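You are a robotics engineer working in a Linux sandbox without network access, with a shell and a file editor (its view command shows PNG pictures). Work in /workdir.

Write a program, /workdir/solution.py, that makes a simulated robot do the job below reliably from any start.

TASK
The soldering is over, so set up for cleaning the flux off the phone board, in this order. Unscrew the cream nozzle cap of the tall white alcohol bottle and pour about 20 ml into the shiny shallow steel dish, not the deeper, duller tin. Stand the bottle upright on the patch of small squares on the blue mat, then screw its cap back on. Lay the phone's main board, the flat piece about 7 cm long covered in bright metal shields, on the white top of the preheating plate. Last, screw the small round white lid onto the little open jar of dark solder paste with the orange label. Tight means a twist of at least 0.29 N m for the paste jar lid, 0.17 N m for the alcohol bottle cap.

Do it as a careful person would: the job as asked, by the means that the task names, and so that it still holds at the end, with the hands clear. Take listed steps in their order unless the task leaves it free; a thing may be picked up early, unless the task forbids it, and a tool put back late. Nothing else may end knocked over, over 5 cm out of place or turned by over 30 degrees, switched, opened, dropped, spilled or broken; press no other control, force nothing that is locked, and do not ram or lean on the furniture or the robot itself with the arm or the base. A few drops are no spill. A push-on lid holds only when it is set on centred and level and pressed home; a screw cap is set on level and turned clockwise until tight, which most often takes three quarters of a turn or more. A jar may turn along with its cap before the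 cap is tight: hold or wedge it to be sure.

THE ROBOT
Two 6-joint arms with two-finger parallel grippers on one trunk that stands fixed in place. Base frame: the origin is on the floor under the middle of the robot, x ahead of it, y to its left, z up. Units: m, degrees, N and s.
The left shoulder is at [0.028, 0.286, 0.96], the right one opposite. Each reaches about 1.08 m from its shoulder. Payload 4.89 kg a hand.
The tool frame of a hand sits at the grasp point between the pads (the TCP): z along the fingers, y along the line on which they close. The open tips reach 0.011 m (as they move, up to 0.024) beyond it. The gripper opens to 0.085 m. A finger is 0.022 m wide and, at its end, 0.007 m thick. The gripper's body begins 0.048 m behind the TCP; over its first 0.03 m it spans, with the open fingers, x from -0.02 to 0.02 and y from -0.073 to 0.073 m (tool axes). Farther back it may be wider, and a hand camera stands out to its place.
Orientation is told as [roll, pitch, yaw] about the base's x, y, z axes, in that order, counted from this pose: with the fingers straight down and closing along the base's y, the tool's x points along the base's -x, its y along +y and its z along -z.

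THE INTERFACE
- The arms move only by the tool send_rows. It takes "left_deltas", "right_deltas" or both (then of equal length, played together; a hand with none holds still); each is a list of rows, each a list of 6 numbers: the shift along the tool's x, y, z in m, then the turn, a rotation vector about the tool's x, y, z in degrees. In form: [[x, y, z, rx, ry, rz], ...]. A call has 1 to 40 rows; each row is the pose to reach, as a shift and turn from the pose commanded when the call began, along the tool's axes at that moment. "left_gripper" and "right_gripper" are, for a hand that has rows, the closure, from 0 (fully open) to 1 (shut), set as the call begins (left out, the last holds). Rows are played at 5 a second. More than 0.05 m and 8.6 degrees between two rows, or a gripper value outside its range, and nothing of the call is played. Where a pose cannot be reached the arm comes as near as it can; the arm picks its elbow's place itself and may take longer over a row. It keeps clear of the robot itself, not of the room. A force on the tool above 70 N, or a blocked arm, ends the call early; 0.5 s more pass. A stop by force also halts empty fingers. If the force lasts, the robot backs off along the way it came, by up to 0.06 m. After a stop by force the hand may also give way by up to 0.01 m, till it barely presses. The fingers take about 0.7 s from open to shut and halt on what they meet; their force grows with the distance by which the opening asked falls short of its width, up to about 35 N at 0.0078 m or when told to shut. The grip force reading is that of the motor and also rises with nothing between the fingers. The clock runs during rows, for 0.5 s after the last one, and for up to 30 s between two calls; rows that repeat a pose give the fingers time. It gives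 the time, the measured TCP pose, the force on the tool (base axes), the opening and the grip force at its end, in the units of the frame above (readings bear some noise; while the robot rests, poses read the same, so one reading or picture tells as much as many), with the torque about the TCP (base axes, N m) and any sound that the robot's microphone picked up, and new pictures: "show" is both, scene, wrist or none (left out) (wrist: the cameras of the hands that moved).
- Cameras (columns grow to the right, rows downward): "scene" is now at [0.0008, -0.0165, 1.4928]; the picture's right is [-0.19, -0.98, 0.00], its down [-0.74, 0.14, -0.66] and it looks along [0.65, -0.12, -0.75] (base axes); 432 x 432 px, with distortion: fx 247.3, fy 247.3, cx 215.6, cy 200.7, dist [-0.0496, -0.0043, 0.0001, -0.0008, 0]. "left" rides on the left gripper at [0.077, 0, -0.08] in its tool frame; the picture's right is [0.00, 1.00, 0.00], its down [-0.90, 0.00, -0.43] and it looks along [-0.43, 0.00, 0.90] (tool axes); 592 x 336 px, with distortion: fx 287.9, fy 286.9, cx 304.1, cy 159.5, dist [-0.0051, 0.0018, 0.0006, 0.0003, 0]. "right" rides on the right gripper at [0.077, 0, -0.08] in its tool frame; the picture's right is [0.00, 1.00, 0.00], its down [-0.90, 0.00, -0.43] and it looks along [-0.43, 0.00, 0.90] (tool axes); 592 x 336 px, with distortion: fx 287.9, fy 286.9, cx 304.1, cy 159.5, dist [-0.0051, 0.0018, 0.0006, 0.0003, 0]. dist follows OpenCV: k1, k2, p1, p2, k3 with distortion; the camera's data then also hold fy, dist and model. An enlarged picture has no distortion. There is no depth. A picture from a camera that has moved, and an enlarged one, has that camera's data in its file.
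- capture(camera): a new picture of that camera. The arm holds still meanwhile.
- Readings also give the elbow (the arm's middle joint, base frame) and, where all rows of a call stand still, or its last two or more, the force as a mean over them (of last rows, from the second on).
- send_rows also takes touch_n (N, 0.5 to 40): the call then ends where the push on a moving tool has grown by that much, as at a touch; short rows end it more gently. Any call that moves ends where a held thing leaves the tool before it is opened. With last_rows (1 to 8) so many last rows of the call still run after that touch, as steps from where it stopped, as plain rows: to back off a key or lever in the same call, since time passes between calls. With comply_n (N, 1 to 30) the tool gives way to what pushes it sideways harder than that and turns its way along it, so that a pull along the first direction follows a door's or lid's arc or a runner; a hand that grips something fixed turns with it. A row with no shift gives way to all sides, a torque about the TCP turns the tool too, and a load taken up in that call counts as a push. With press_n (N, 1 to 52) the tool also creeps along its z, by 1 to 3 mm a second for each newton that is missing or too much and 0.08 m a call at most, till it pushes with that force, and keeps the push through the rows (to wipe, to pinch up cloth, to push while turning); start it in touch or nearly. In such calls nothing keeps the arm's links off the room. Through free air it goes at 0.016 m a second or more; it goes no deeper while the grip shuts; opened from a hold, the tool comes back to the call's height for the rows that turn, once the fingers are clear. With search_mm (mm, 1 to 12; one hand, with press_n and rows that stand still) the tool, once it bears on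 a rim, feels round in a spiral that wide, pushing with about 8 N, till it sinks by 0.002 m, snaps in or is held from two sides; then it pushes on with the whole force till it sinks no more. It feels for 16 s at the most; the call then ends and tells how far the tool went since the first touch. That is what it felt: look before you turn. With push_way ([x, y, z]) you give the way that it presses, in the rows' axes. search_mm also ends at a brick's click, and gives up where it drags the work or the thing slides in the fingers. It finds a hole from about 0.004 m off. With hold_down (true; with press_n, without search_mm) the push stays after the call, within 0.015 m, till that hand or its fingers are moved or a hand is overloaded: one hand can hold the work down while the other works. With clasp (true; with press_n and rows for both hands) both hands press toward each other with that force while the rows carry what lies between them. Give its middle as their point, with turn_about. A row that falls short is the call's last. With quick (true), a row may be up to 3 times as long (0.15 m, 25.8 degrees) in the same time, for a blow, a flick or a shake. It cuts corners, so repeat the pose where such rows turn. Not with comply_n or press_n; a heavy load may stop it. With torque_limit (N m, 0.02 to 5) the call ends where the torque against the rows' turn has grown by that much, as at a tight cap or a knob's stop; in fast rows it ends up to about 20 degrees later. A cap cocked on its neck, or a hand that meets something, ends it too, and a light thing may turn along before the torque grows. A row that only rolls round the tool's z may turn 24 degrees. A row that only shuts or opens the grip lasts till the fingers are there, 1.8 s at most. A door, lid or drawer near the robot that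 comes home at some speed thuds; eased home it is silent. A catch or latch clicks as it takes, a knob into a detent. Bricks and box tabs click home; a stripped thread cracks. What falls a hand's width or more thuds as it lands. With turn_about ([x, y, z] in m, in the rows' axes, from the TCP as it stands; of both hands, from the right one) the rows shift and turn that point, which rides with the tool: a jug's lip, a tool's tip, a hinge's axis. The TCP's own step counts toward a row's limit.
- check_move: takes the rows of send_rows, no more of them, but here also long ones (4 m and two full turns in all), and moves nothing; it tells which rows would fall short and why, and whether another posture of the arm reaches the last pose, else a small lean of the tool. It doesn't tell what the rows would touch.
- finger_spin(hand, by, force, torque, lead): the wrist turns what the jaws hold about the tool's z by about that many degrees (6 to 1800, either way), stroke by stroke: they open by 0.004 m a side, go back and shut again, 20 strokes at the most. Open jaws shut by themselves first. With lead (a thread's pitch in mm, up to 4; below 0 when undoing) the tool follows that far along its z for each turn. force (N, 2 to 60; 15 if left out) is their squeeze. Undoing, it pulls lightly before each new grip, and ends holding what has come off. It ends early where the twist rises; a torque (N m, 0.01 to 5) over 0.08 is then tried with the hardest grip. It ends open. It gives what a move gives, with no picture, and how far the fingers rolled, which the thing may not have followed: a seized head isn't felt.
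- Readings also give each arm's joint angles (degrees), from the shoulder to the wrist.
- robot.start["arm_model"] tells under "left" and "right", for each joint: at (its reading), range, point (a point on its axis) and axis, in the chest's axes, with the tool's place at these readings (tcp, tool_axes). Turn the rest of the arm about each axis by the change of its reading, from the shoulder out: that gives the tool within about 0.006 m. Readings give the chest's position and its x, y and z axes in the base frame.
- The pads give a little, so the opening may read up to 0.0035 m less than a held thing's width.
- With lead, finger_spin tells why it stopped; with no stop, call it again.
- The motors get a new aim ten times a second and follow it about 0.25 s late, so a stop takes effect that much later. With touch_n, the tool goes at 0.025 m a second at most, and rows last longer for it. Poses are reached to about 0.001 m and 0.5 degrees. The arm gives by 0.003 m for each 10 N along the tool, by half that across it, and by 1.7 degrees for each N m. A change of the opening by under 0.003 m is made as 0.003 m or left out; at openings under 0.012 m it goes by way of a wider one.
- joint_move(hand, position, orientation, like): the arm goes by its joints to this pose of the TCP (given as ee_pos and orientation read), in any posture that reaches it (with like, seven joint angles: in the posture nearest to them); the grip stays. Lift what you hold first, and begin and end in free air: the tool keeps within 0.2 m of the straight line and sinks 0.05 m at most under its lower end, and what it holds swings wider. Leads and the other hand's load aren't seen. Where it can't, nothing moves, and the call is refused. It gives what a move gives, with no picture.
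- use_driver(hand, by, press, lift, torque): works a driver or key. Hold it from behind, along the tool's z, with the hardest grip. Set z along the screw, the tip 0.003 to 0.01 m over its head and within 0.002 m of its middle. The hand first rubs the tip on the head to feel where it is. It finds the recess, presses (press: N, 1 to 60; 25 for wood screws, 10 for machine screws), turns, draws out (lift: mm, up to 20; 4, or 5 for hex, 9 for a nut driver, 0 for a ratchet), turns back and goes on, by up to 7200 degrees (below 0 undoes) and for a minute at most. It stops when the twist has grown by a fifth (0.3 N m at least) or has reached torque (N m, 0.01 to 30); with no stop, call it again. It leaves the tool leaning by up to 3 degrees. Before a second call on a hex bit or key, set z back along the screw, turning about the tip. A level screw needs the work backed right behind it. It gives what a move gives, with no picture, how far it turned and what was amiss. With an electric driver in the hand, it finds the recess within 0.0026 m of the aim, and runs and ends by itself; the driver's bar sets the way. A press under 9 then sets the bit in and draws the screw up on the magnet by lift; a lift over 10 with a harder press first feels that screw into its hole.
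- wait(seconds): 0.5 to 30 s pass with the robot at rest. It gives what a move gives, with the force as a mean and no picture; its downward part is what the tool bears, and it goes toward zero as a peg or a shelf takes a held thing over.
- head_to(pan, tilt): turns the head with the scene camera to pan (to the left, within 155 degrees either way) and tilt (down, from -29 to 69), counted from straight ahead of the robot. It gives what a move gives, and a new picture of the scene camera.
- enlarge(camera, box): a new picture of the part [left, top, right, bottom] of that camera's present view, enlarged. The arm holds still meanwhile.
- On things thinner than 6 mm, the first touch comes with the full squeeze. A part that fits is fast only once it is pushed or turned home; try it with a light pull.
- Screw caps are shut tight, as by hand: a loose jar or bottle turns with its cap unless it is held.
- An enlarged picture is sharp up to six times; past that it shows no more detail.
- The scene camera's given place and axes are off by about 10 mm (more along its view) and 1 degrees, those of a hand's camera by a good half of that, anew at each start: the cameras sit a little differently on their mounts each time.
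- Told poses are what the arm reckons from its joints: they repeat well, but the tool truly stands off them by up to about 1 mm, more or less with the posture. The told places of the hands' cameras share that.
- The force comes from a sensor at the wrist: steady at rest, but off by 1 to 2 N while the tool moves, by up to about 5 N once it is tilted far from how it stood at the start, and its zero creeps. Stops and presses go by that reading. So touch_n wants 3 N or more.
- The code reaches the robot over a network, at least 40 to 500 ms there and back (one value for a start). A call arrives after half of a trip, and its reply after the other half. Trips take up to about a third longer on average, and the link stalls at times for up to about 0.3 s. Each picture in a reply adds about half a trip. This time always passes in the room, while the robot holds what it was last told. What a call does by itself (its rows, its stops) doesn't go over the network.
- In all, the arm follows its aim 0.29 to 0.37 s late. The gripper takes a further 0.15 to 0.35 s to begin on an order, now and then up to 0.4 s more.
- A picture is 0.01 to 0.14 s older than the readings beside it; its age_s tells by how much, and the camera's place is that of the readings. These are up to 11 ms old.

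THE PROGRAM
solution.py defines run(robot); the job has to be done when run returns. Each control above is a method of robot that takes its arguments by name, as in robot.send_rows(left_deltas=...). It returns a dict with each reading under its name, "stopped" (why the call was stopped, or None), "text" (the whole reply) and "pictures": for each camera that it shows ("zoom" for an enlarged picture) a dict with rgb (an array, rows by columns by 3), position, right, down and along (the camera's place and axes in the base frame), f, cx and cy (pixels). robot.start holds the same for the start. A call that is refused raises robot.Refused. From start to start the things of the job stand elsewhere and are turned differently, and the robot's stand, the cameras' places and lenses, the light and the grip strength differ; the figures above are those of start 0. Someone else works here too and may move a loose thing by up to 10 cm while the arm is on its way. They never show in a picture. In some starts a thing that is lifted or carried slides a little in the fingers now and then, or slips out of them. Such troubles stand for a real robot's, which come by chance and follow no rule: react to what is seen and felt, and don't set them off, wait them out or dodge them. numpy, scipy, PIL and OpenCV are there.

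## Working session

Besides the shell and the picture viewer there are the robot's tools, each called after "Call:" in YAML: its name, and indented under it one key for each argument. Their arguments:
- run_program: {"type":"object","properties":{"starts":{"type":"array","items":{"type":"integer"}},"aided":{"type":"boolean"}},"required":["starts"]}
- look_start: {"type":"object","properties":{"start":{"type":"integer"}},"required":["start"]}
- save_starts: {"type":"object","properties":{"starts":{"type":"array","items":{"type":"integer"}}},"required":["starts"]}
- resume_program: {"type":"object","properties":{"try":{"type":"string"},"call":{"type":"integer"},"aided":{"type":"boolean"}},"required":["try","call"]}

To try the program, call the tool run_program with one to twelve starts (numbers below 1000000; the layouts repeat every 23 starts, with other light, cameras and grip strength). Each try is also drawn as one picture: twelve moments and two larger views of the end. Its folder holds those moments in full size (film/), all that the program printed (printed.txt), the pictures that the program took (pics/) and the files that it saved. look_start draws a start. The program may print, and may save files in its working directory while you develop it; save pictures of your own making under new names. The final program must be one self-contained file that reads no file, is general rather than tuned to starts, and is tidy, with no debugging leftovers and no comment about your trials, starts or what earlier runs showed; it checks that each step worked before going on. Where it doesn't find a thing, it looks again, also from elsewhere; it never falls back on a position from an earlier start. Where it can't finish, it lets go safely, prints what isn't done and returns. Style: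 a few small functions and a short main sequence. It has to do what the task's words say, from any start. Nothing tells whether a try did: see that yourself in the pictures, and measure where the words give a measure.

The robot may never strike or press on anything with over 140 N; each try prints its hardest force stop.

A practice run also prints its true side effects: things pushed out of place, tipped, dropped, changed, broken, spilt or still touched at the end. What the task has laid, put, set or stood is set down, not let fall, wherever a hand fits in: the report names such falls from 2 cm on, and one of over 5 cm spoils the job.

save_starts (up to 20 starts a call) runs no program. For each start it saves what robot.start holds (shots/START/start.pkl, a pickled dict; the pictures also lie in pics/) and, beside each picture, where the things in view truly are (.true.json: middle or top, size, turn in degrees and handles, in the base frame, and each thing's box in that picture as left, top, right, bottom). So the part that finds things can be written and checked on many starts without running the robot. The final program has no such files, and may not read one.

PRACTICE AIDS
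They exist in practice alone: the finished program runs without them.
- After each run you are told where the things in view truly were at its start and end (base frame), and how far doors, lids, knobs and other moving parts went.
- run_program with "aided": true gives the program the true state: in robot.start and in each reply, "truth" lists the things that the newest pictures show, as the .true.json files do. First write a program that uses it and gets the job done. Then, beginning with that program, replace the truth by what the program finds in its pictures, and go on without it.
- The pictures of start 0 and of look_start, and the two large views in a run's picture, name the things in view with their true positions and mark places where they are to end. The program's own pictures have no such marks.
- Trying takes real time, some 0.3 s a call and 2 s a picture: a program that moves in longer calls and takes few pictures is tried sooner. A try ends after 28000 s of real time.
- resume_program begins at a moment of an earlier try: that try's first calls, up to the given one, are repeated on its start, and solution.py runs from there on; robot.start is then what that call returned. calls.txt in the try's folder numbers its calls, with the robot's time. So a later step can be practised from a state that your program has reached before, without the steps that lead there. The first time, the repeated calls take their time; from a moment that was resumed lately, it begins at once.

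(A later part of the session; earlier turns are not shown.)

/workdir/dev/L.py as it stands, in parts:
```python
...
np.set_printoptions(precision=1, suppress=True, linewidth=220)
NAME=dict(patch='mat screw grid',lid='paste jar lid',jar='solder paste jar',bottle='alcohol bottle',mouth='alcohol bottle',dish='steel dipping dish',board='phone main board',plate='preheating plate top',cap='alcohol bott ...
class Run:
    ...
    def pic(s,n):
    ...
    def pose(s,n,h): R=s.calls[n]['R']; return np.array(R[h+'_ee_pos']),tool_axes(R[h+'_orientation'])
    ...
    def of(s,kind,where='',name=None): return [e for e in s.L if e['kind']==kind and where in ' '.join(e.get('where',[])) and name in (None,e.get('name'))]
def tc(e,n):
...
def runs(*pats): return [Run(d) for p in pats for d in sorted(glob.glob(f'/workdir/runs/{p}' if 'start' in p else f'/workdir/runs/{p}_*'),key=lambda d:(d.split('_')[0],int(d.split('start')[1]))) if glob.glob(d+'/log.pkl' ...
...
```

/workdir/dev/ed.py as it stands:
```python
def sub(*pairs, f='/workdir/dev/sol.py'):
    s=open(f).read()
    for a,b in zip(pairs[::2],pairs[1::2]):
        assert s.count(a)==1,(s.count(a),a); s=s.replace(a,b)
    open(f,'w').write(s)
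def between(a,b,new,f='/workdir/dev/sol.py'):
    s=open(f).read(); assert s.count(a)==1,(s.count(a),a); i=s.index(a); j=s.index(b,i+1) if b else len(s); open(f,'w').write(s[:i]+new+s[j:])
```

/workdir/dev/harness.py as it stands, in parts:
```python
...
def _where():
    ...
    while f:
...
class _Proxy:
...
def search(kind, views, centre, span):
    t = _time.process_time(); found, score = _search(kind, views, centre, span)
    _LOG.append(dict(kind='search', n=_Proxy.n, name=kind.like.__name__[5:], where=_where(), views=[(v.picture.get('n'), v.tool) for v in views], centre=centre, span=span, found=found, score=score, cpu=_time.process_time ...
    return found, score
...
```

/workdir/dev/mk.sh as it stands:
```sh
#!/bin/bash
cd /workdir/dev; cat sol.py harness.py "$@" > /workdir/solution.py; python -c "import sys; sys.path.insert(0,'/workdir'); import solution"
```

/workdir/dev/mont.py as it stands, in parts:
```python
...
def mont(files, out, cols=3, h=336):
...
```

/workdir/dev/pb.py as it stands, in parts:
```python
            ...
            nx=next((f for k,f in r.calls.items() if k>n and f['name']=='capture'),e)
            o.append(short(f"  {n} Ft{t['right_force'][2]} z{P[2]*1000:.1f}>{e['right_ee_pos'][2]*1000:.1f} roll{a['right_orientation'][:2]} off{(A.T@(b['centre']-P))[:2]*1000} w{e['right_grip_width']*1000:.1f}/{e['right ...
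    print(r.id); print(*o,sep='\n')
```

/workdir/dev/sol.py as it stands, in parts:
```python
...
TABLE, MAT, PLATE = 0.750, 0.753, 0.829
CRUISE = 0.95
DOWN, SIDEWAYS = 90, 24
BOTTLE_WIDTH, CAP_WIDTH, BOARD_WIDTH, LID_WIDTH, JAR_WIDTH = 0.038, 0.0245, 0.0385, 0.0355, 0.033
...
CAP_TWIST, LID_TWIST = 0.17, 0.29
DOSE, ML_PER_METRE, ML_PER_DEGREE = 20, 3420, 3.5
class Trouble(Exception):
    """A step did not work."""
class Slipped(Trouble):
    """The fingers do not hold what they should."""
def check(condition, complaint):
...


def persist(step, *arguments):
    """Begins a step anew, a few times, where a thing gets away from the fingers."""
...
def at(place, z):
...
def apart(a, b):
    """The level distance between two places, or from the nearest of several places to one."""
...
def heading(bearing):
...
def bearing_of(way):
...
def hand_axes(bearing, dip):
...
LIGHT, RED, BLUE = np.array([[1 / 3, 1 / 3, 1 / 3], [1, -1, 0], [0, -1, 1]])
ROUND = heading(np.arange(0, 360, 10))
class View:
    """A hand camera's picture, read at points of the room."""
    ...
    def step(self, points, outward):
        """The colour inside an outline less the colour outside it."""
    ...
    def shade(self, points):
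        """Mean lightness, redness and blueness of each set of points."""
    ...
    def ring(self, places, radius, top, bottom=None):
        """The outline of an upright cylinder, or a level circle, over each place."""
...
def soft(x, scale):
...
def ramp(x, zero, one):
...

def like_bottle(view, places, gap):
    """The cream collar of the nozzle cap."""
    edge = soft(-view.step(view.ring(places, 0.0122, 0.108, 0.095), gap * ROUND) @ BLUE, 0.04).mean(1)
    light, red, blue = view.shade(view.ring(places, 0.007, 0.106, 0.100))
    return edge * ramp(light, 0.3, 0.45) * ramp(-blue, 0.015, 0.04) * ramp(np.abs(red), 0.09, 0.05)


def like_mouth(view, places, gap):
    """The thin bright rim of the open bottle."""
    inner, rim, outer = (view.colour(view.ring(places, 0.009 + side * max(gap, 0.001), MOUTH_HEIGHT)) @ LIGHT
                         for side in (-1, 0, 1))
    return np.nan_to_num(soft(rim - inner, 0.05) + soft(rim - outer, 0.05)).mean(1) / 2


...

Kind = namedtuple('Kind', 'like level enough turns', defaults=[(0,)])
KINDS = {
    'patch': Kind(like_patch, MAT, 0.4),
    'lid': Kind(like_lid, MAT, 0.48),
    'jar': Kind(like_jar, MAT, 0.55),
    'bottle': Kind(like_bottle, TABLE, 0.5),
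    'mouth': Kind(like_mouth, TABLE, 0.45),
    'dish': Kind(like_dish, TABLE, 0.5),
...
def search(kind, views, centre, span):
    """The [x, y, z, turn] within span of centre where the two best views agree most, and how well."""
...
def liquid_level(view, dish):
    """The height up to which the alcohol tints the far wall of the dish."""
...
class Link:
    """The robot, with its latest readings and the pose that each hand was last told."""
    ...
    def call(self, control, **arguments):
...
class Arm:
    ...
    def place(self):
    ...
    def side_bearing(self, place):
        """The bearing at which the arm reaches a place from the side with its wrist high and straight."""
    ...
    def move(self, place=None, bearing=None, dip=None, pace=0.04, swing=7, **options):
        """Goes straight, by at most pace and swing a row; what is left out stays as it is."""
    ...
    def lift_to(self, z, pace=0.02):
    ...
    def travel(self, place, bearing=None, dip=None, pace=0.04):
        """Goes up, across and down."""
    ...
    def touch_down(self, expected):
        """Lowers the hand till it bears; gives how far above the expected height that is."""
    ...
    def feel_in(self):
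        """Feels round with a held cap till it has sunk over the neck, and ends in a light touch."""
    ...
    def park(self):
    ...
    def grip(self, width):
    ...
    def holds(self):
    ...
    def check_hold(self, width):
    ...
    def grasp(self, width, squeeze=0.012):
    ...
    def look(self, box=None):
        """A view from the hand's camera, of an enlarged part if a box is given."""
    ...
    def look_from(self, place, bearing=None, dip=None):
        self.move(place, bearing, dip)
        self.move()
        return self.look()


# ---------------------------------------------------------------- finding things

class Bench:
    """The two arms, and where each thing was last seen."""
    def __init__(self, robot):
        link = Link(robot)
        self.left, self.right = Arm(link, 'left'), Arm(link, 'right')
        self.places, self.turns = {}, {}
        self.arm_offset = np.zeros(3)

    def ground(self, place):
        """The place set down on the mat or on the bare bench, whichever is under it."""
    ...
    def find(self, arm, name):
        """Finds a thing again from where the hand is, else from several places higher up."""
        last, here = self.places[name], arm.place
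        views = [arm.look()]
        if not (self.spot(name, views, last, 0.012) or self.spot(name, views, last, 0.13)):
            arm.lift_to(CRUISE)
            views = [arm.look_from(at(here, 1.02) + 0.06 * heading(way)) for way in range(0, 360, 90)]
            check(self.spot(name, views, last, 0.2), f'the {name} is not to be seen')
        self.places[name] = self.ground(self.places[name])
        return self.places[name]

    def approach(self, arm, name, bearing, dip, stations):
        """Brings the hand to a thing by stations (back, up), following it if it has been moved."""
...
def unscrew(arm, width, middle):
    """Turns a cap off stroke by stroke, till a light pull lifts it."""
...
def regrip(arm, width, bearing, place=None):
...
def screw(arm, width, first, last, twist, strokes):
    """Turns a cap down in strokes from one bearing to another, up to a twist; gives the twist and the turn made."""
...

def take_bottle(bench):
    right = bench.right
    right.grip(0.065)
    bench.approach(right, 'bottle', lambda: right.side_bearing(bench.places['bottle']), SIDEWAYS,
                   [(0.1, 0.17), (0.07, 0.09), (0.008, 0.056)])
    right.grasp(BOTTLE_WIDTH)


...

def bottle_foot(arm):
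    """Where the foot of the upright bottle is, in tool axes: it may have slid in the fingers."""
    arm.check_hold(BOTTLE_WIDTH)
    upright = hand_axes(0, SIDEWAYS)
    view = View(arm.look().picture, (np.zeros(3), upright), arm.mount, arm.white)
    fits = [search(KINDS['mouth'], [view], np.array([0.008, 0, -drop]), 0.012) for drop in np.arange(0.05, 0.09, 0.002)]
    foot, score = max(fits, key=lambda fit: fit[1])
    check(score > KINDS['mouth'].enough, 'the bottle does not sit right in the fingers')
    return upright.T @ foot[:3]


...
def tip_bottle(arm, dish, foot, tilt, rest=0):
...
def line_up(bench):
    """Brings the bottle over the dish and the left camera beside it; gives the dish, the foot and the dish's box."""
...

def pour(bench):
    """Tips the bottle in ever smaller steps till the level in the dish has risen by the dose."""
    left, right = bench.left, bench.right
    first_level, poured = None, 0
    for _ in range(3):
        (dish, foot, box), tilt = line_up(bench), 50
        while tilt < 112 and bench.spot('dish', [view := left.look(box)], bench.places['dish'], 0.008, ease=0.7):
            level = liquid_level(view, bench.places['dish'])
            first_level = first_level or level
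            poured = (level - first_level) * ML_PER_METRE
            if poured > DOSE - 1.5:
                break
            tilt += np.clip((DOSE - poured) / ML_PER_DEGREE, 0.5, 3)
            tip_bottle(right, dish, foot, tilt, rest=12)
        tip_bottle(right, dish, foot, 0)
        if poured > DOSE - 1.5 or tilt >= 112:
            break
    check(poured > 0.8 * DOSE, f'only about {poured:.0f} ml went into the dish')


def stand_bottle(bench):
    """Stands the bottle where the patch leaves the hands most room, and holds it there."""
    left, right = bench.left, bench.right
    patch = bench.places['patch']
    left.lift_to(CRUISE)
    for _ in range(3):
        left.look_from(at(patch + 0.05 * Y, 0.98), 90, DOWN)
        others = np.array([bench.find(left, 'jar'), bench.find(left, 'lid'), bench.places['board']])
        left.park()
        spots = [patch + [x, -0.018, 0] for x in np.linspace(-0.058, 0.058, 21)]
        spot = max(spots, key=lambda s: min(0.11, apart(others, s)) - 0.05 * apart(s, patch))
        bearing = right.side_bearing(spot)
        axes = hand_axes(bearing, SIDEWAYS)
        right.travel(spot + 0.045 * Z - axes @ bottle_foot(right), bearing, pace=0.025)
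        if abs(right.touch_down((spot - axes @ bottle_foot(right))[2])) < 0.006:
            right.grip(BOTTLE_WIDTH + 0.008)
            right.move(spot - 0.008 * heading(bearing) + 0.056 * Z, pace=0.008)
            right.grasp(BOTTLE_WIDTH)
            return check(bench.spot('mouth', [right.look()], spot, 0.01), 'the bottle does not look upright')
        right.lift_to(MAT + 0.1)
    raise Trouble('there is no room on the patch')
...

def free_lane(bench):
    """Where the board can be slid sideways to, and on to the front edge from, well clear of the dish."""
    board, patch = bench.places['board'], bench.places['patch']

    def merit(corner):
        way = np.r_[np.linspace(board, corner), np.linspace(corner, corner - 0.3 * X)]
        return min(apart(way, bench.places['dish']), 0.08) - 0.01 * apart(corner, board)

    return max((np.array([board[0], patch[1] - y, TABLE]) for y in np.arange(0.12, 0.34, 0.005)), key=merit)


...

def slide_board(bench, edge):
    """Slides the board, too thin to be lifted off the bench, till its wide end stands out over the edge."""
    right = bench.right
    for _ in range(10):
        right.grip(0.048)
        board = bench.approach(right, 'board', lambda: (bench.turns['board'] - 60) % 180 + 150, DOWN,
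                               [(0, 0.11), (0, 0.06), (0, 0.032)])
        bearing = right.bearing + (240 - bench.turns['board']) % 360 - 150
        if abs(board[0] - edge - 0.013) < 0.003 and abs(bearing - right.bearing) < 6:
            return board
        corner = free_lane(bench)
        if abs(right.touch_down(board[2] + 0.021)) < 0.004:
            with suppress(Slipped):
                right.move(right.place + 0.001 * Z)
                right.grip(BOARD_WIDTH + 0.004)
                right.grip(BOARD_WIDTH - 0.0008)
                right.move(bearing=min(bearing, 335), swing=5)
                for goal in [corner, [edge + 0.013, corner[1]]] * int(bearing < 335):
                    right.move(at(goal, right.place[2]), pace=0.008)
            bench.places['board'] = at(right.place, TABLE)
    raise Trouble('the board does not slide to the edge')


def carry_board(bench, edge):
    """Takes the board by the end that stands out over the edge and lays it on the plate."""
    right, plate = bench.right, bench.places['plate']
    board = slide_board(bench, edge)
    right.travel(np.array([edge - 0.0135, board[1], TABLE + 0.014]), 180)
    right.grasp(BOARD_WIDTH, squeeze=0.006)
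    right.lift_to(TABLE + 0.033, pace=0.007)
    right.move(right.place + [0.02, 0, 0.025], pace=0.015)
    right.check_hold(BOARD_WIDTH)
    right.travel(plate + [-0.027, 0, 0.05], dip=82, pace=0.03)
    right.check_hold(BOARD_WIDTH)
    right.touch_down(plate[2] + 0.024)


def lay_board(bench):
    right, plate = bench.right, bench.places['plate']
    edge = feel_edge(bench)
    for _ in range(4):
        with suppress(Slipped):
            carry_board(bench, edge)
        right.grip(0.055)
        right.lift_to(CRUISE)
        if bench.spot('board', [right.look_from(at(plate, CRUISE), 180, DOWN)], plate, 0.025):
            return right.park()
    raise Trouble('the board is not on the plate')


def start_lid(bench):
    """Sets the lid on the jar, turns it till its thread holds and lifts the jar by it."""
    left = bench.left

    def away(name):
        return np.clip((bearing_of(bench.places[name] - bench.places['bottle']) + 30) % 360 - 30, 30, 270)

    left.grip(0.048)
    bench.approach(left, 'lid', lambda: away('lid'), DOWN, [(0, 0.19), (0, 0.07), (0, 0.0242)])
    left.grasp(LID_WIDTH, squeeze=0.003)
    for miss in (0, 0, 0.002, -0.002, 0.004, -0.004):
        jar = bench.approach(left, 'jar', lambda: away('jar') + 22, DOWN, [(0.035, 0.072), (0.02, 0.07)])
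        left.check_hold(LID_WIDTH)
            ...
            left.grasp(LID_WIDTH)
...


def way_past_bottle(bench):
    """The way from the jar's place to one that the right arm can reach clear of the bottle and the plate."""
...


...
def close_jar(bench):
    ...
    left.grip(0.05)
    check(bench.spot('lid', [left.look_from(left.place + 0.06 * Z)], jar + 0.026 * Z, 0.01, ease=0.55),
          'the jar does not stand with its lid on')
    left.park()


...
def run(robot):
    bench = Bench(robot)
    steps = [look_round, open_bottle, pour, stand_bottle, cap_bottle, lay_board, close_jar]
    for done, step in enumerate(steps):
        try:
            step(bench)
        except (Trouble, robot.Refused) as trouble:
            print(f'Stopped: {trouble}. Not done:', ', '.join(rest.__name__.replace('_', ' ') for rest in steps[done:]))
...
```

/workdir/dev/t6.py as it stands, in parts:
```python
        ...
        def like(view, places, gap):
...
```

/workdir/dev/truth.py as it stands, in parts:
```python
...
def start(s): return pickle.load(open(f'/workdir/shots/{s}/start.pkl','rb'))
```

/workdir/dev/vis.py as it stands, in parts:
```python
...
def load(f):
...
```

View /workdir/runs/030_start110/film.png

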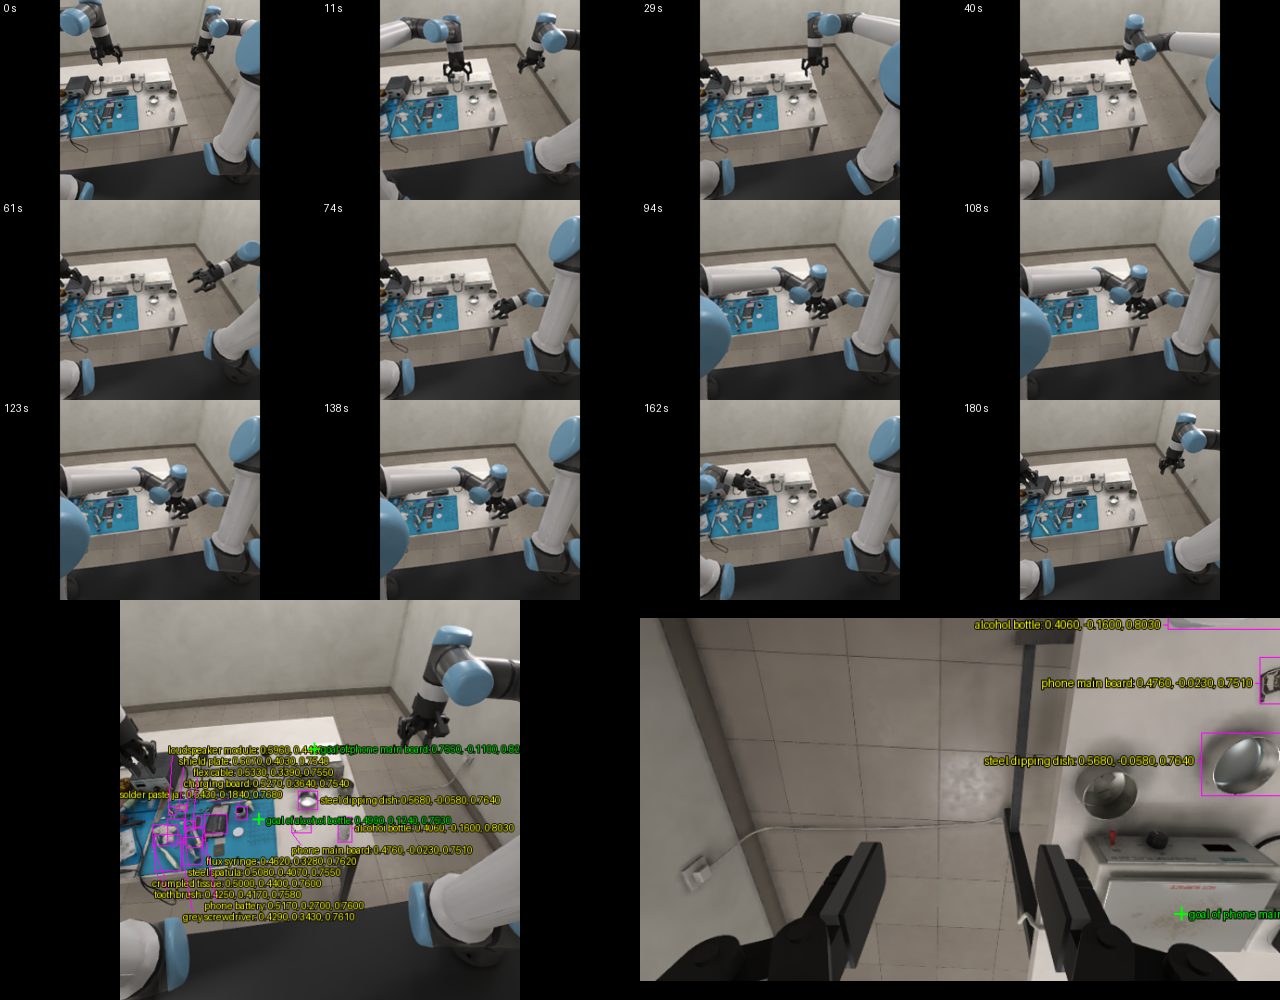

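```bash
cd /workdir/dev; python - <<'E'
from L import *
import collections
r=runs('030_start94')[0]
for n in range(232,246):
    e=r.calls[n]; b=e['fresh'].get(NAME['board']); 
    if b: P,A=r.pose(n,'right'); print(n,b['centre'],b.get('tilt'),b['yaw'],A.T@(b['centre']-P)*1000,e['R']['right_grip_width'],e['R']['right_finger_force'])
C=collections.Counter()
for r in runs('030'):
    o=[]
    for e in r.calls.values():
        if e.get('stopped'): C[re.sub(r'row \d+ \(\w+','',e['stopped'])]+=1
    for e in r.of('call','carry_board'):
        b=e['fresh'].get(NAME['board'])
        if b and 'slide_board' not in ' '.join(e['where']) and e['R']['right_finger_force']>5: P,A=r.pose(e['n'],'right'); o.append((b['tilt'],A.T@(b['centre']-P)*1000,e['R']['right_grip_width']*1000))
    if o: print(r.id,[x[0] for x in o],o[0][1],o[-3][1],o[0][2],o[-3][2])
print(*C.items(),sep='\n')
E
```

```text
232 [0.413, -0.001, 0.751] 0 90.0 [ 0.3 -0.7 31. ] 0.0479 0.1
233 [0.413, -0.001, 0.751] 0 90.0 [-26.6  -0.   30.6] 0.0479 0.0
234 [0.413, -0.001, 0.751] 0 90.0 [-26.2  -0.2  12.6] 0.0479 0.0
235 [0.413, -0.001, 0.751] 0 90.0 [-26.1  -0.1  12.5] 0.0392 34.4
236 [0.412, -0.001, 0.76] 16 90.0 [-25.3   0.1  22.7] 0.0395 27.4
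237 [0.429, -0.001, 0.773] 36 89.0 [-22.   -0.1  34.9] 0.0395 35.8
238 [0.429, -0.001, 0.844] 36 89.0 [-22.8   0.2  35.2] 0.0395 35.3
239 [0.759, -0.106, 0.847] 132 87.0 [16.7  1.1 35. ] 0.0395 34.4
240 [0.759, -0.107, 0.847] 132 87.0 [16.9  0.5 35. ] 0.0395 34.7
241 [0.755, -0.107, 0.837] 147 87.0 [22.1  0.2 30.5] 0.0395 34.9
242 [0.752, -0.107, 0.833] 163 86.0 [27.   0.2 23.8] 0.0395 33.5
243 [0.751, -0.107, 0.833] 163 86.0 [26.9  0.2 23.6] 0.0395 33.2
244 [0.752, -0.107, 0.83] 180 88.0 [25.5  0.2 26.5] 0.0549 0.0
245 [0.752, -0.107, 0.83] 180 88.0 [ 12.4  -0.2 122.6] 0.0549 0.0
030_start81 [0, 0, 0, 0, 7, 7, 7, 7, 7] [-27.2   0.4  12.2] [-27.1  -0.   12.4] 39.699999999999996 39.699999999999996
030_start85 [0, 0, 0, 0, 9, 9, 9, 9, 9] [-25.9   0.1  13.7] [-22.9  -0.1  14.4] 39.5 39.5
030_start89 [0, 0, 0, 0, 8, 8, 8, 8, 8] [-27.1   0.9  13.7] [-26.9   0.7  13. ] 39.699999999999996 39.699999999999996
030_start94 [0, 16, 36, 36, 132, 132, 147, 163, 163] [-26.1  -0.1  12.5] [22.1  0.2 30.5] 39.199999999999996 39.5
030_start97 [0, 0, 0, 0, 10, 10, 10, 10, 10] [-27.9  -0.4  13. ] [-22.1  -0.3  14.1] 39.5 39.5
030_start99 [0, 0, 0, 0, 8, 8, 8, 8, 8] [-26.6  -0.   12.9] [-26.9  -0.2  13. ] 39.199999999999996 39.199999999999996
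030_start100 [0, 0, 0, 0, 8, 8, 8, 8, 8] [-25.5  -0.   13. ] [-26.2   0.5  12.4] 39.5 39.5
030_start101 [0, 0, 0, 0, 8, 8, 7, 7, 8] [-26.3  -0.1  13. ] [-26.4   0.   12.9] 39.4 39.4
030_start102 [0, 1, 1, 1, 8, 8, 8, 8, 8] [-28.1   0.3  11.6] [-27.8   0.5  12.4] 39.1 39.1
030_start113 [0, 0, 0, 0, 8, 8, 8, 8, 8] [-29.4   0.4  13. ] [-29.   -0.4  12.9] 39.6 39.6
030_start114 [0, 0, 0, 0, 8, 8, 8, 8, 8] [-27.2  -0.1  13.2] [-27.2  -0.4  12.8] 39.6 39.6
("stopped in  hand): the force on the tool changed by as much as was asked; the commanded pose now lies on the row's line, as far along as the tool got", 129)
('stopped in  hand): it sank and bears again, or is held from two sides; the commanded pose is now the measured one', 10)
('stopped in  hand): the held thing left the tool; the commanded pose is now the measured one', 2)
```

```bash
cd /workdir/dev; cat > x7.py <<'E'

def _run(robot):
    bench = Bench(robot); left = bench.left
    left.grip(0.04)
    left.look_from([0.5, 0.1, 1.0], 180, 90)
    print([t for t in left.link.readings['truth'] if t['name'] == 'alcohol bottle cap'])
    for b in (180, 90, 270):
        left.look_from([0.571, 0.152, 0.85], b, 90)
    left.look([200, 130, 410, 300])
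E
./mk.sh x7.py; grep -n "" /workdir/runs/030_start110/calls.txt | sed -n 94,97p | cut -c1-100
```

```text
94:94 160.2 s send_rows
95:95 161.1 s send_rows
96:96 162.5 s send_rows
97:97 163.4 s send_rows
```

Call:
resume_program:
  try: "030_start110"
  call: 95
  aided: true

```text
start 110: the program ran to its end; ended at 182 s after 14 calls; force stops 0; side effects: alcohol bottle/cap tipped; alcohol bottle is still touched; picture: runs/031_start110/film.png
truly, at the start (base frame, m): alcohol bottle middle [0.405, -0.159, 0.803], turned -44.0 degrees; steel dipping dish middle [0.568, -0.058, 0.764], turned 68.0 degrees; mat screw grid top [0.499, 0.124, 0.753], turned -90.0 degrees; phone main board middle [0.476, -0.023, 0.751], turned 20.0 degrees; preheating plate top top [0.755, -0.11, 0.829], turned -90.0 degrees; solder paste jar middle [0.543, 0.184, 0.768], turned -131.0 degrees; preheating plate switch middle [0.667, -0.19, 0.775], turned to -0.0 degrees (shut 0.0, open 44.0); scrap shield middle [0.605, -0.224, 0.755], turned 0.0 degrees; scrap tin middle [0.605, -0.21, 0.768], turned -90.0 degrees; scrap shield middle [0.617, -0.203, 0.755], turned 120.0 degrees; scrap shield middle [0.593, -0.203, 0.755], turned -120.0 degrees; marker pen middle [0.603, 0.222, 0.757], turned -1.0 degrees; plate temperature dial middle [0.67, -0.134, 0.779], turned to 0.0 degrees (shut 0.0, open 270.0); iron stand middle [0.685, 0.215, 0.772], turned -90.0 degrees; paste jar lid middle [0.47, 0.19, 0.757], turned -90.0 degrees; tweezers arm middle [0.627, 0.261, 0.757], turned to -0.0 degrees (shut 0.0, open 3.0)
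truly, at the end (base frame, m): alcohol bottle middle [0.405, -0.159, 0.804], turned -44.0 degrees; steel dipping dish middle [0.568, -0.058, 0.764], turned 68.0 degrees; mat screw grid top [0.499, 0.124, 0.753], turned -90.0 degrees; phone main board middle [0.476, -0.023, 0.751], turned 20.0 degrees; preheating plate top top [0.755, -0.11, 0.829], turned -90.0 degrees; solder paste jar middle [0.543, 0.184, 0.768], turned -131.0 degrees; alcohol bottle cap middle [0.571, 0.152, 0.762], turned 114.0 degrees; marker pen middle [0.603, 0.222, 0.757], turned -1.0 degrees; paste jar lid middle [0.47, 0.19, 0.757], turned -90.0 degrees; iron stand middle [0.685, 0.215, 0.772], turned -90.0 degrees; opened phone middle [0.529, 0.268, 0.757], turned -91.0 degrees; tweezers arm middle [0.627, 0.261, 0.757], turned to -0.0 degrees (shut 0.0, open 3.0); purple screwdriver middle [0.621, 0.253, 0.757], turned 2.0 degrees; marker pen cap middle [0.603, 0.272, 0.757], turned -1.0 degrees; phone battery middle [0.517, 0.27, 0.76], turned -91.0 degrees; vibration motor middle [0.581, 0.307, 0.754], turned -90.0 degrees
truly, parts that move: preheating plate switch turns from 0 (shut) to 44 (open) degrees: -0 at the start, -0 to -0 on the way, -0 at the end; plate temperature dial turns from 0 (shut) to 270 (open) degrees: 0 at the start, 0 to 0 on the way, 0 at the end; tweezers arm turns from 0 (shut) to 3 (open) degrees: -0 at the start, -0 to -0 on the way, -0 at the end
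[{'name': 'alcohol bottle cap', 'centre': [0.571, 0.152, 0.762], 'size': [0.025, 0.024, 0.04], 'yaw': 114.0, 'tilt': 111, 'foot_top_z': [0.739, 0.784]}]
```

```bash
cd /workdir/dev; cat mont.py; python - <<'E'
from L import *
f=sorted(glob.glob('/workdir/runs/031_start110/pics/*.png'))[-5:]; print(f)
ims=[Image.open(x).convert('RGB') for x in f]
W=Image.new('RGB',(1184,672))
for i,im in enumerate([ims[0],ims[1],ims[2],ims[4].resize((415,336))]): W.paste(im,(592*(i%2),336*(i//2)))
W.save('m.png')
E
```

```text
import sys
from PIL import Image, ImageDraw
def mont(files, out, cols=3, h=336):
    ims=[Image.open(f).convert('RGB') if isinstance(f,str) else Image.fromarray(f) for f in files]
    ims=[i.resize((int(i.width*h/i.height),h),Image.LANCZOS) for i in ims]
    for i,f in zip(ims,files):
        if isinstance(f,str): ImageDraw.Draw(i).text((3,3),'/'.join(f.split('/')[-3::2]),fill=(255,0,0))
    rows=[ims[i:i+cols] for i in range(0,len(ims),cols)]
    W=Image.new('RGB',(max(sum(i.width for i in r) for r in rows),h*len(rows)))
    for y,r in enumerate(rows):
        x=0
        for i in r: W.paste(i,(x,y*h)); x+=i.width
    W.save(out)
if __name__=='__main__':
    mont(sys.argv[3:], '/workdir/dev/m.png', int(sys.argv[1]), int(sys.argv[2]))
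['/workdir/runs/031_start110/pics/123_left.png', '/workdir/runs/031_start110/pics/126_left.png', '/workdir/runs/031_start110/pics/130_left.png', '/workdir/runs/031_start110/pics/133_left.png', '/workdir/runs/031_start110/pics/134_zoom.png']
```

View /workdir/dev/m.png

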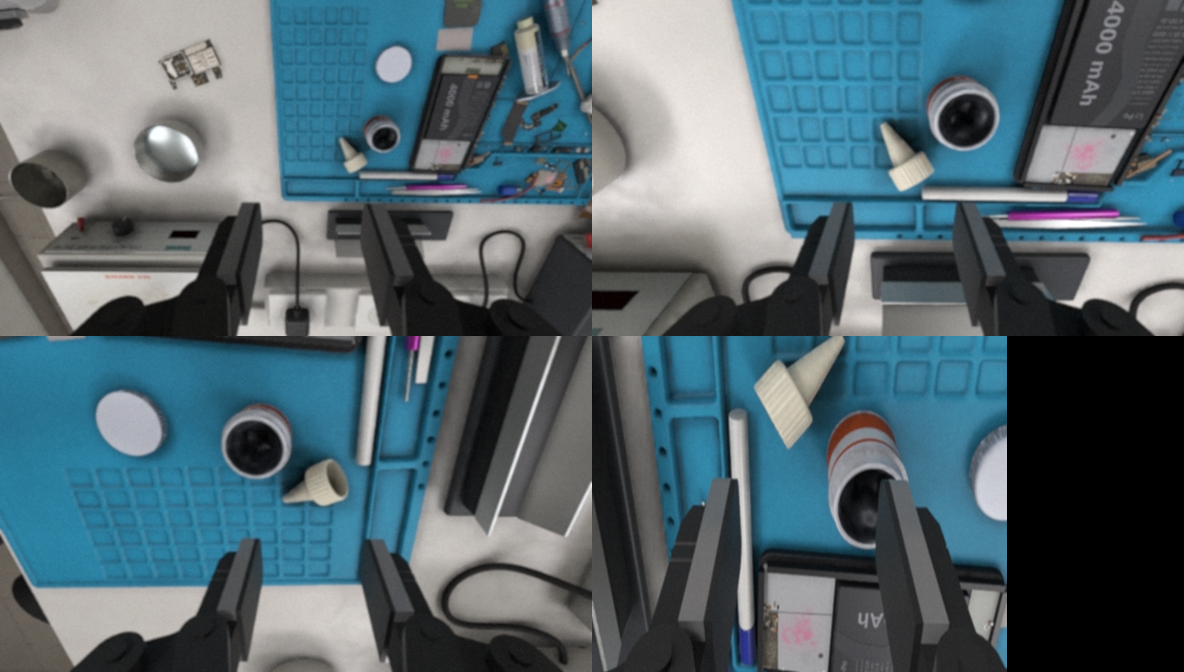

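```bash
cd /workdir/dev; wc -l sol.py; ls /workdir/runs | tail -3; python - <<'E'
from L import *
r=runs('030_start110')[0]
for e in r.of('call','open_bottle'):
    b=e['fresh'].get(NAME['cap'])
    if b: print(b); break
print([ (t['name'],t.get('size')) for t in r.L[-1]['T'].values() if t['name'] in ('phone main board','paste jar lid','solder paste jar','flux syringe cap','flux syringe')])
E
```

```text
851 sol.py
030_start97
030_start99
031_start110
{'name': 'alcohol bottle cap', 'centre': [0.405, -0.159, 0.865], 'size': [0.025, 0.024, 0.04], 'yaw': -44.0, 'tilt': 0, 'foot_top_z': [0.845, 0.885]}
[('phone main board', [0.04, 0.062, 0.003]), ('solder paste jar', [0.034, 0.034, 0.031]), ('flux syringe', [0.043, 0.02, 0.076]), ('paste jar lid', [0.036, 0.035, 0.008]), ('flux syringe cap', [0.011, 0.011, 0.007])]
```

```bash
cd /workdir/dev; python - <<'E'
from L import *
r=runs('030_start94')[0]; a=r.pic(248)['rgb']
r=runs('030_start99')[0]; e=r.of('search','lay_board','board')[-1]; b=r.pic(e['n'])['rgb']; e=r.of('search','close_jar','lid')[-1]; c=r.pic(e['n'])['rgb']
r=runs('030_start110')[0]; d=r.pic(93)['rgb']
mont([a[40:200,200:400],b[100:260,200:400],c[100:260,200:400],d[100:260,200:400]],'m.png',4,240)
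E
```

```text
(no output)
```

View /workdir/dev/m.png

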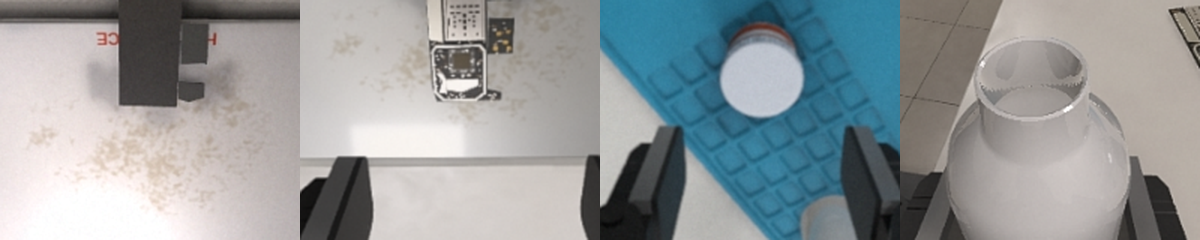

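```bash
cd /workdir/dev; cp sol.py sol_030.py; python - <<'E'
from ed import *
between("def like_bottle(","def like_mouth",'''def creamy(view, points):
    light, red, blue = view.shade(points)
    return ramp(light, 0.3, 0.45) * ramp(-blue, 0.015, 0.04) * ramp(np.abs(red), 0.09, 0.05)


def like_cap(view, places, gap):
    """The cream collar of the upright nozzle cap."""
    edge = soft(-view.step(view.ring(places, 0.0122, 0.013, 0), gap * ROUND) @ BLUE, 0.04).mean(1)
    return edge * creamy(view, view.ring(places, 0.007, 0.011, 0.005))


def like_fallen_cap(view, places, gap):
    """The cap on its side, with its collar at the place and its nozzle toward the turn."""
    axis = 0.934 * heading(places[:, 3:]) - 0.358 * Z
    along = np.r_[-6:7:2, 11:34:4][:, None] / 1000
    radius = np.where(along < 0.007, 0.0122, 0.0088 - 0.193 * along)
    spine = places[:, None, :3] + 0.0137 * Z + along * axis
    side = np.cross(axis, spine - view.eye)
    side /= np.linalg.norm(side, axis=-1, keepdims=True)
    edges = [soft(-view.step(spine + radius * way, gap * way) @ BLUE, 0.04).mean(1) for way in (side, -side)]
    return np.min(edges, 0) * creamy(view, spine)


''')
sub("""Kind = namedtuple(""",'''def raised(like, height):
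    return lambda view, places, gap: like(view, places + [0, 0, height, 0], gap)


Kind = namedtuple(''',
"""    'bottle': Kind(like_bottle, TABLE, 0.5),
""","""    'closed jar': Kind(raised(like_lid, 0.026), MAT, 0.27),
    'cap': Kind(like_cap, MAT, 0.6),
    'fallen cap': Kind(like_fallen_cap, MAT, 0.6, range(0, 360, 15)),
    'bottle': Kind(raised(like_cap, 0.095), TABLE, 0.5),
""",
"""        self.move()
        return self.look()
""","""        self.move()
        return self.look()

    def look_about(self, place):
        self.lift_to(CRUISE)
        return [self.look_from(at(place, 1.02) + 0.06 * heading(way)) for way in range(0, 360, 90)]
""",
"""        last, here = self.places[name], arm.place
        views = [arm.look()]
""","""        last, views = self.places[name], [arm.look()]
""",
"""            arm.lift_to(CRUISE)
            views = [arm.look_from(at(here, 1.02) + 0.06 * heading(way)) for way in range(0, 360, 90)]
            check(self.spot(name, views, last, 0.2), f'the {name} is not to be seen')
""","""            check(self.spot(name, arm.look_about(arm.place), last, 0.2), f'the {name} is not to be seen')
""")
between("def take_bottle(bench):","def bottle_foot",'''def take_bottle(bench, name='bottle'):
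    right = bench.right
    right.grip(0.065)
    bench.approach(right, name, lambda: right.side_bearing(bench.places[name]), SIDEWAYS,
                   [(0.1, 0.17), (0.07, 0.09), (0.008, 0.056)])
    right.grasp(BOTTLE_WIDTH)


def unscrew_cap(bench):
    left, right = bench.left, bench.right
    left.grip(CAP_WIDTH + 0.012)
    bottle = bench.approach(left, 'bottle', lambda: right.bearing - 45, DOWN, [(0, 0.22), (0, 0.165), (0, 0.12)])
    with suppress(Slipped):
        unscrew(left, CAP_WIDTH, right.bearing)
    with suppress(Slipped):
        left.travel(at(bottle + 0.12 * heading(right.bearing), 0.97))
    if not bench.spot('mouth', [right.look()], bottle, 0.006):
        raise Slipped('the bottle does not look open')
    bench.arm_offset = bottle - bench.places['mouth']


def stand_cap_up(bench):
    """Lays the fallen cap where the bottle first stood, facing away from the arm, and then tips it upright."""
    left, spot = bench.left, bench.places['bottle']
    facing = left.side_bearing(spot)
    for back, first_dip, last_dip in [(0, DOWN, DOWN), (-0.006, 120, 35)]:
        left.grip(CAP_WIDTH + 0.008)
        bench.approach(left, 'fallen cap', lambda: (bench.turns['fallen cap'] - 120) % 180 + 120, first_dip,
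                       [(back, 0.11), (back, 0.06), (back, 0.026)])
        left.grasp(CAP_WIDTH, squeeze=0.005)
        left.travel(spot + 0.075 * Z, (facing + left.bearing - bench.turns['fallen cap']) % 360, last_dip)
        left.touch_down(spot[2] + 0.024)
        left.grip(CAP_WIDTH + 0.012)
        bench.places['fallen cap'] = bench.places['cap'] = spot
        bench.turns['fallen cap'] = facing


def fetch_cap(bench):
    """Takes the bottle out of the way, looks for the cap where it may have fallen, and picks it up."""
    left, right = bench.left, bench.right
    centres = [at(place, MAT) for place in (left.place, bench.places['patch'], bench.places['bottle'])]
    left.grip(0.085)
    left.park()
    aside = at(bench.places['bottle'] - 0.22 * Y, TABLE + 0.12)
    right.travel(aside, right.side_bearing(aside), SIDEWAYS, pace=0.025)
    for centre in centres:
        views = left.look_about(centre)
        if bench.spot('fallen cap', views, centre, 0.2):
            stand_cap_up(bench)
        elif not bench.spot('cap', views, centre, 0.2):
            continue
        left.grip(CAP_WIDTH + 0.012)
        bench.approach(left, 'cap', lambda: 180, DOWN, [(0, 0.125), (0, 0.07), (0, 0.0275)])
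        return left.grasp(CAP_WIDTH)
    raise Trouble('the cap has fallen and is not to be seen')


def regain(bench):
    """Takes up the open bottle or its cap again if it has slipped from the fingers."""
    left, right = bench.left, bench.right
    if not right.holds():
        bench.places['mouth'] = bench.ground(right.place)
        take_bottle(bench, 'mouth')
    if not left.holds():
        fetch_cap(bench)


''')
between("def pour(bench):","def free_lane",'''def pour(bench):
    """Tips the bottle in ever smaller steps till the level in the dish has risen by the dose."""
    left, right = bench.left, bench.right
    regain(bench)
    (dish, foot, box), tilt, poured = line_up(bench), 50, 0
    try:
        while tilt < 112:
            view = left.look(box)
            if not bench.spot('dish', [view], bench.places['dish'], 0.008, ease=0.7):
                raise Slipped('the dish is no longer under the bottle')
            level = liquid_level(view, bench.places['dish'])
            bench.first_level = bench.first_level or level
            poured = (level - bench.first_level) * ML_PER_METRE
            if poured > DOSE - 1.5:
                break
            tilt += np.clip((DOSE - poured) / ML_PER_DEGREE, 0.5, 3)
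            tip_bottle(right, dish, foot, tilt, rest=12)
    finally:
        tip_bottle(right, dish, foot, 0)
    check(poured > 0.8 * DOSE, f'only about {poured:.0f} ml went into the dish')


def stand_bottle(bench):
    """Stands the bottle where the patch leaves the hands most room, and holds it there."""
    left, right = bench.left, bench.right
    patch = bench.places['patch']
    regain(bench)
    left.lift_to(CRUISE)
    right.lift_to(MAT + 0.1)
    left.look_from(at(patch + 0.05 * Y, 0.98), 90, DOWN)
    others = np.array([bench.find(left, 'jar'), bench.find(left, 'lid'), bench.places['board']])
    left.move(at(patch + 0.12 * Y, 0.98))
    spots = [patch + [x, -0.018, 0] for x in np.linspace(-0.058, 0.058, 21)]
    spot = max(spots, key=lambda s: min(0.11, apart(others, s)) - 0.05 * apart(s, patch))
    bearing = right.side_bearing(spot)
    axes = hand_axes(bearing, SIDEWAYS)
    right.travel(spot + 0.045 * Z - axes @ bottle_foot(right), bearing, pace=0.025)
    if abs(right.touch_down((spot - axes @ bottle_foot(right))[2])) > 0.006:
        right.travel(at(spot - 0.12 * Y, MAT + 0.1), pace=0.025)
        raise Slipped('the bottle does not come down on the patch')
    right.grip(BOTTLE_WIDTH + 0.008)
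    right.move(spot - 0.008 * heading(bearing) + 0.056 * Z, pace=0.008)
    right.grasp(BOTTLE_WIDTH)
    check(bench.spot('mouth', [right.look()], spot, 0.01), 'the bottle does not look upright')


def cap_bottle(bench):
    left, right = bench.left, bench.right
    if not left.holds():
        stand_bottle(bench)
    bottle = bench.places['mouth'] + bench.arm_offset
    left.travel(bottle + 0.15 * Z, right.bearing + 45, DOWN)
    left.check_hold(CAP_WIDTH)
    left.touch_down(bottle[2] + 0.124)
    left.feel_in()
    regrip(left, CAP_WIDTH, right.bearing + 45, at(left.place, bottle[2] + 0.1225))
    twist, turned = screw(left, CAP_WIDTH, right.bearing + 45, right.bearing - 45, 1.6 * CAP_TWIST, 7)
    check(twist > 1.15 * CAP_TWIST and turned > 150, 'the cap does not screw down tight')
    left.grip(0.04)
    left.park()
    right.grip(0.065)
    right.move(right.place - 0.07 * heading(right.bearing) + 0.035 * Z, pace=0.015)
    check(bench.spot('bottle', [right.look()], bottle, 0.008), 'the bottle does not stand with its cap on')
    right.lift_to(CRUISE)


''')
sub("        self.arm_offset = np.zeros(3)\n","        self.arm_offset, self.first_level = np.zeros(3), None\n",
"""            arm.lift_to(CRUISE)
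            return arm.check_hold(width)
""","""            return
""",
"""    right.travel(plate + [-0.027, 0, 0.05], dip=82, pace=0.03)
    right.check_hold(BOARD_WIDTH)
    right.touch_down(plate[2] + 0.024)
""","""    right.travel(plate + 0.08 * Z, dip=105, pace=0.03)
    right.check_hold(BOARD_WIDTH)
    right.move(plate + [-0.025, 0, 0.036], dip=82, pace=0.01)
    right.touch_down(plate[2] + 0.024)
""",
"""        right.grip(0.055)
        right.lift_to(CRUISE)
        if bench.spot('board', [right.look_from(at(plate, CRUISE), 180, DOWN)], plate, 0.025):""",
"""        bench.places['board'] = at(np.minimum(right.place, plate + [-0.22, 1, 0]), TABLE)
        right.grip(0.055)
        right.lift_to(CRUISE)
        if bench.spot('board', [right.look_from(at(plate, CRUISE), 180, DOWN)], plate, 0.035):""")
between("def start_lid(bench):","def way_past_bottle",'''def off_bottle(bench, name):
    """A bearing at which the left hand's camera faces away from the bottle over a thing."""
    return np.clip((bearing_of(bench.places[name] - bench.places['bottle']) + 30) % 360 - 30, 30, 270)


def start_lid(bench):
    """Sets the lid on the jar and turns it till its thread holds, so that the jar comes up with it."""
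    left = bench.left
    left.grip(0.048)
    bench.approach(left, 'lid', lambda: off_bottle(bench, 'lid'), DOWN, [(0, 0.19), (0, 0.07), (0, 0.0242)])
    left.grasp(LID_WIDTH, squeeze=0.003)
    for miss in (0, 0, 0.002, -0.002, 0.004, -0.004):
        jar = bench.approach(left, 'jar', lambda: off_bottle(bench, 'jar') + 22, DOWN, [(0.035, 0.072), (0.02, 0.07)])
        left.check_hold(LID_WIDTH)
        left.move(at(jar + miss * heading(left.bearing), left.place[2]), pace=0.01)
        if abs(left.touch_down(jar[2] + 0.051)) < 0.006:
            left.grasp(LID_WIDTH)
            screw(left, LID_WIDTH, left.bearing, left.bearing - 45, LID_TWIST, 4)
            with suppress(Slipped):
                left.lift_to(jar[2] + 0.095, pace=0.008)
                left.move(left.place - 0.02 * heading(left.bearing))
            if not bench.spot('jar', [left.look()], jar, 0.012):
                return
    raise Trouble('the lid does not take on the jar')


def retake_jar(bench):
    left = bench.left
    bench.places['closed jar'] = bench.ground(left.place)
    left.grip(0.048)
    jar = bench.approach(left, 'closed jar', lambda: off_bottle(bench, 'closed jar'), DOWN,
                         [(0, 0.19), (0, 0.1), (0, 0.05)])
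    left.grasp(LID_WIDTH)
    left.travel(at(bench.places['jar'], jar[2] + 0.095), pace=0.02)


''')
sub("""    left = bench.left
    persist(start_lid, bench)
""","""    left = bench.left
    if not left.holds():
        retake_jar(bench)
""",
"""    check(bench.spot('lid', [left.look_from(left.place + 0.06 * Z)], jar + 0.026 * Z, 0.01, ease=0.55),
          'the jar does not stand with its lid on')""",
"""    check(bench.spot('closed jar', [left.look_from(left.place + 0.06 * Z)], jar, 0.01), 'the jar does not look closed')""",
"steps = [look_round, open_bottle, pour, stand_bottle, cap_bottle, lay_board, close_jar]","steps = [look_round, take_bottle, unscrew_cap, pour, stand_bottle, cap_bottle, lay_board, start_lid, close_jar]",
"            step(bench)\n","            persist(step, bench)\n")
sub("kind.like.__name__[5:]","[k for k, v in KINDS.items() if v is kind][0]",f='harness.py')
sub("cap='alcohol bottle cap')","cap='alcohol bottle cap'); NAME['fallen cap']=NAME['cap']; NAME['closed jar']=NAME['jar']",f='L.py')
E
cat > x8.py <<'E'

# practice of the recoveries: the harness itself opens a hand at a chosen moment
_PLANS = PLANS
_plain = Link.play
_seen = {}
def _play(self, hand, poses, **options):
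    w = [x.split(':')[0] for x in _where()]
    for plan in list(_todo):
        fn, count, who = plan
        if fn in w and not options:
            _seen[plan] = _seen.get(plan, 0) + 1
            if _seen[plan] >= count and self.readings[who + '_finger_force'] > 5 and 'slide_board' not in w and 'screw' not in w:
                _todo.remove(plan); width = self.readings[who + '_grip_width']
                for g in (width + 0.008, width - 0.012):
                    self.call('send_rows', **{who + '_deltas': [[0] * 6] * 8, who + '_gripper': 1 - g / 0.085})
                print('dropped', plan, 'at', _Proxy.n)
                raise Slipped('practice drop')
    return _plain(self, hand, poses, **options)
Link.play = _play
_run0 = _run
def _run(robot):
    global _todo
    _todo = list(_PLANS[int(abs(robot.start['left_ee_pos'][0]) * 1e4 + abs(robot.start['right_ee_pos'][1]) * 1e4) % len(_PLANS)])
    _run0(robot)
E
python - <<'E'
from L import *
import time
r=runs('031_start110')[0]; r.cal=runs('030_start110')[0].cal
V=[]
for n,f in zip([k for k,e in r.calls.items() if e['name']=='capture'],sorted(glob.glob(r.d+'/pics/*.png'))[-5:-1]):
    p=json.load(open(f[:-4]+'.json')); p['rgb']=np.array(Image.open(f).convert('RGB')); V.append(View(p,r.pose(n,'left'),*r.cal['left']))
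for v in V:
    for k in ('fallen cap','cap'):
        t=time.time(); f,s=search(KINDS[k],[v],np.array([.52,.2,MAT]),.2); print(k,f[:2]*1000,f[3].round(),round(s,2),round(time.time()-t,1),end=' | ')
    print()
# false alarms on survey views without a loose cap
for r in runs('030'):
    V=[r.view(e['n']) for e in r.of('call','survey') if e['name']=='capture']; o=[]
    for W,y in ((V[:4],.22),(V[6:10],-.1)):
        for k in ('fallen cap','cap'):
            f,s=search(KINDS[k],W,np.array([.52,y,MAT]),.2); o.append(f'{(f[:2]-tc(r.L[-1],"patch")[:2])*1000} {s:.2f}')
    print(r.id,*o)
E
```

```text
fallen cap [577.1 157.6] 212.0 0.81 1.1 | cap [577.3 156. ] 0.0 0.73 0.1 | 
fallen cap [581.2 158.4] 213.0 0.75 1.1 | cap [580.6 156.1] 0.0 0.59 0.1 | 
fallen cap [581.5 159.4] 215.0 0.64 1.1 | cap [581.6 156. ] 0.0 0.76 0.1 | 
fallen cap [581.1 156.4] 213.0 0.87 1.1 | cap [578.1 157.1] 0.0 0.6 0.1 | 
030_start81 [102.3 289.7] 0.69 [-60.8 194.8] 0.62 [ -49.4 -300.8] 0.33 [ -97.3 -160.6] 0.42
030_start85 [-64.  180.6] 0.57 [-94.4 120.4] 0.65 [ 41.4 -79.6] 0.36 [  21.5 -159.1] 0.39
030_start89 [-29.  139.8] 0.56 [-59.4 193.5] 0.54 [-40.6 -83.6] 0.36 [-41.5 -74.6] 0.50
030_start94 [-29.2 126.4] 0.59 [-57.  189.8] 0.54 [-81.5 -85. ] 0.34 [ -93.7 -162. ] 0.40
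030_start97 [-65.8 185.8] 0.56 [-59.9 194.5] 0.56 [ -56.8 -251.9] 0.27 [-116.3 -242.6] 0.30
030_start99 [-34.3 164.9] 0.56 [-60.2 192.2] 0.56 [-93.4 -32.4] 0.47 [ -82.7 -102.6] 0.26
030_start100 [ 88.1 137.2] 0.60 [-96.  120.9] 0.72 [ -74.6 -232. ] 0.36 [ -74. -231.] 0.43
030_start101 [-66.3 184.2] 0.58 [-96.7 125.8] 0.65 [  1.6 -79.4] 0.31 [ 18.3 -73.4] 0.46
030_start102 [-29.4 133. ] 0.59 [-60.1 192.5] 0.55 [  22.5 -321.3] 0.34 [   1.8 -316.4] 0.29
030_start110 [-33.6 132.4] 0.60 [-64.5 193.8] 0.54 [ -21.7 -167.5] 0.29 [ -23.1 -165.6] 0.35
030_start113 [-65.3 180.7] 0.61 [-57.2 190.9] 0.57 [ -65.2 -343.2] 0.36 [ -57.8 -351. ] 0.37
030_start114 [-64.  186.2] 0.63 [-58.8 195.3] 0.62 [ -86.4 -272.4] 0.30 [ -85.8 -330.5] 0.36
```

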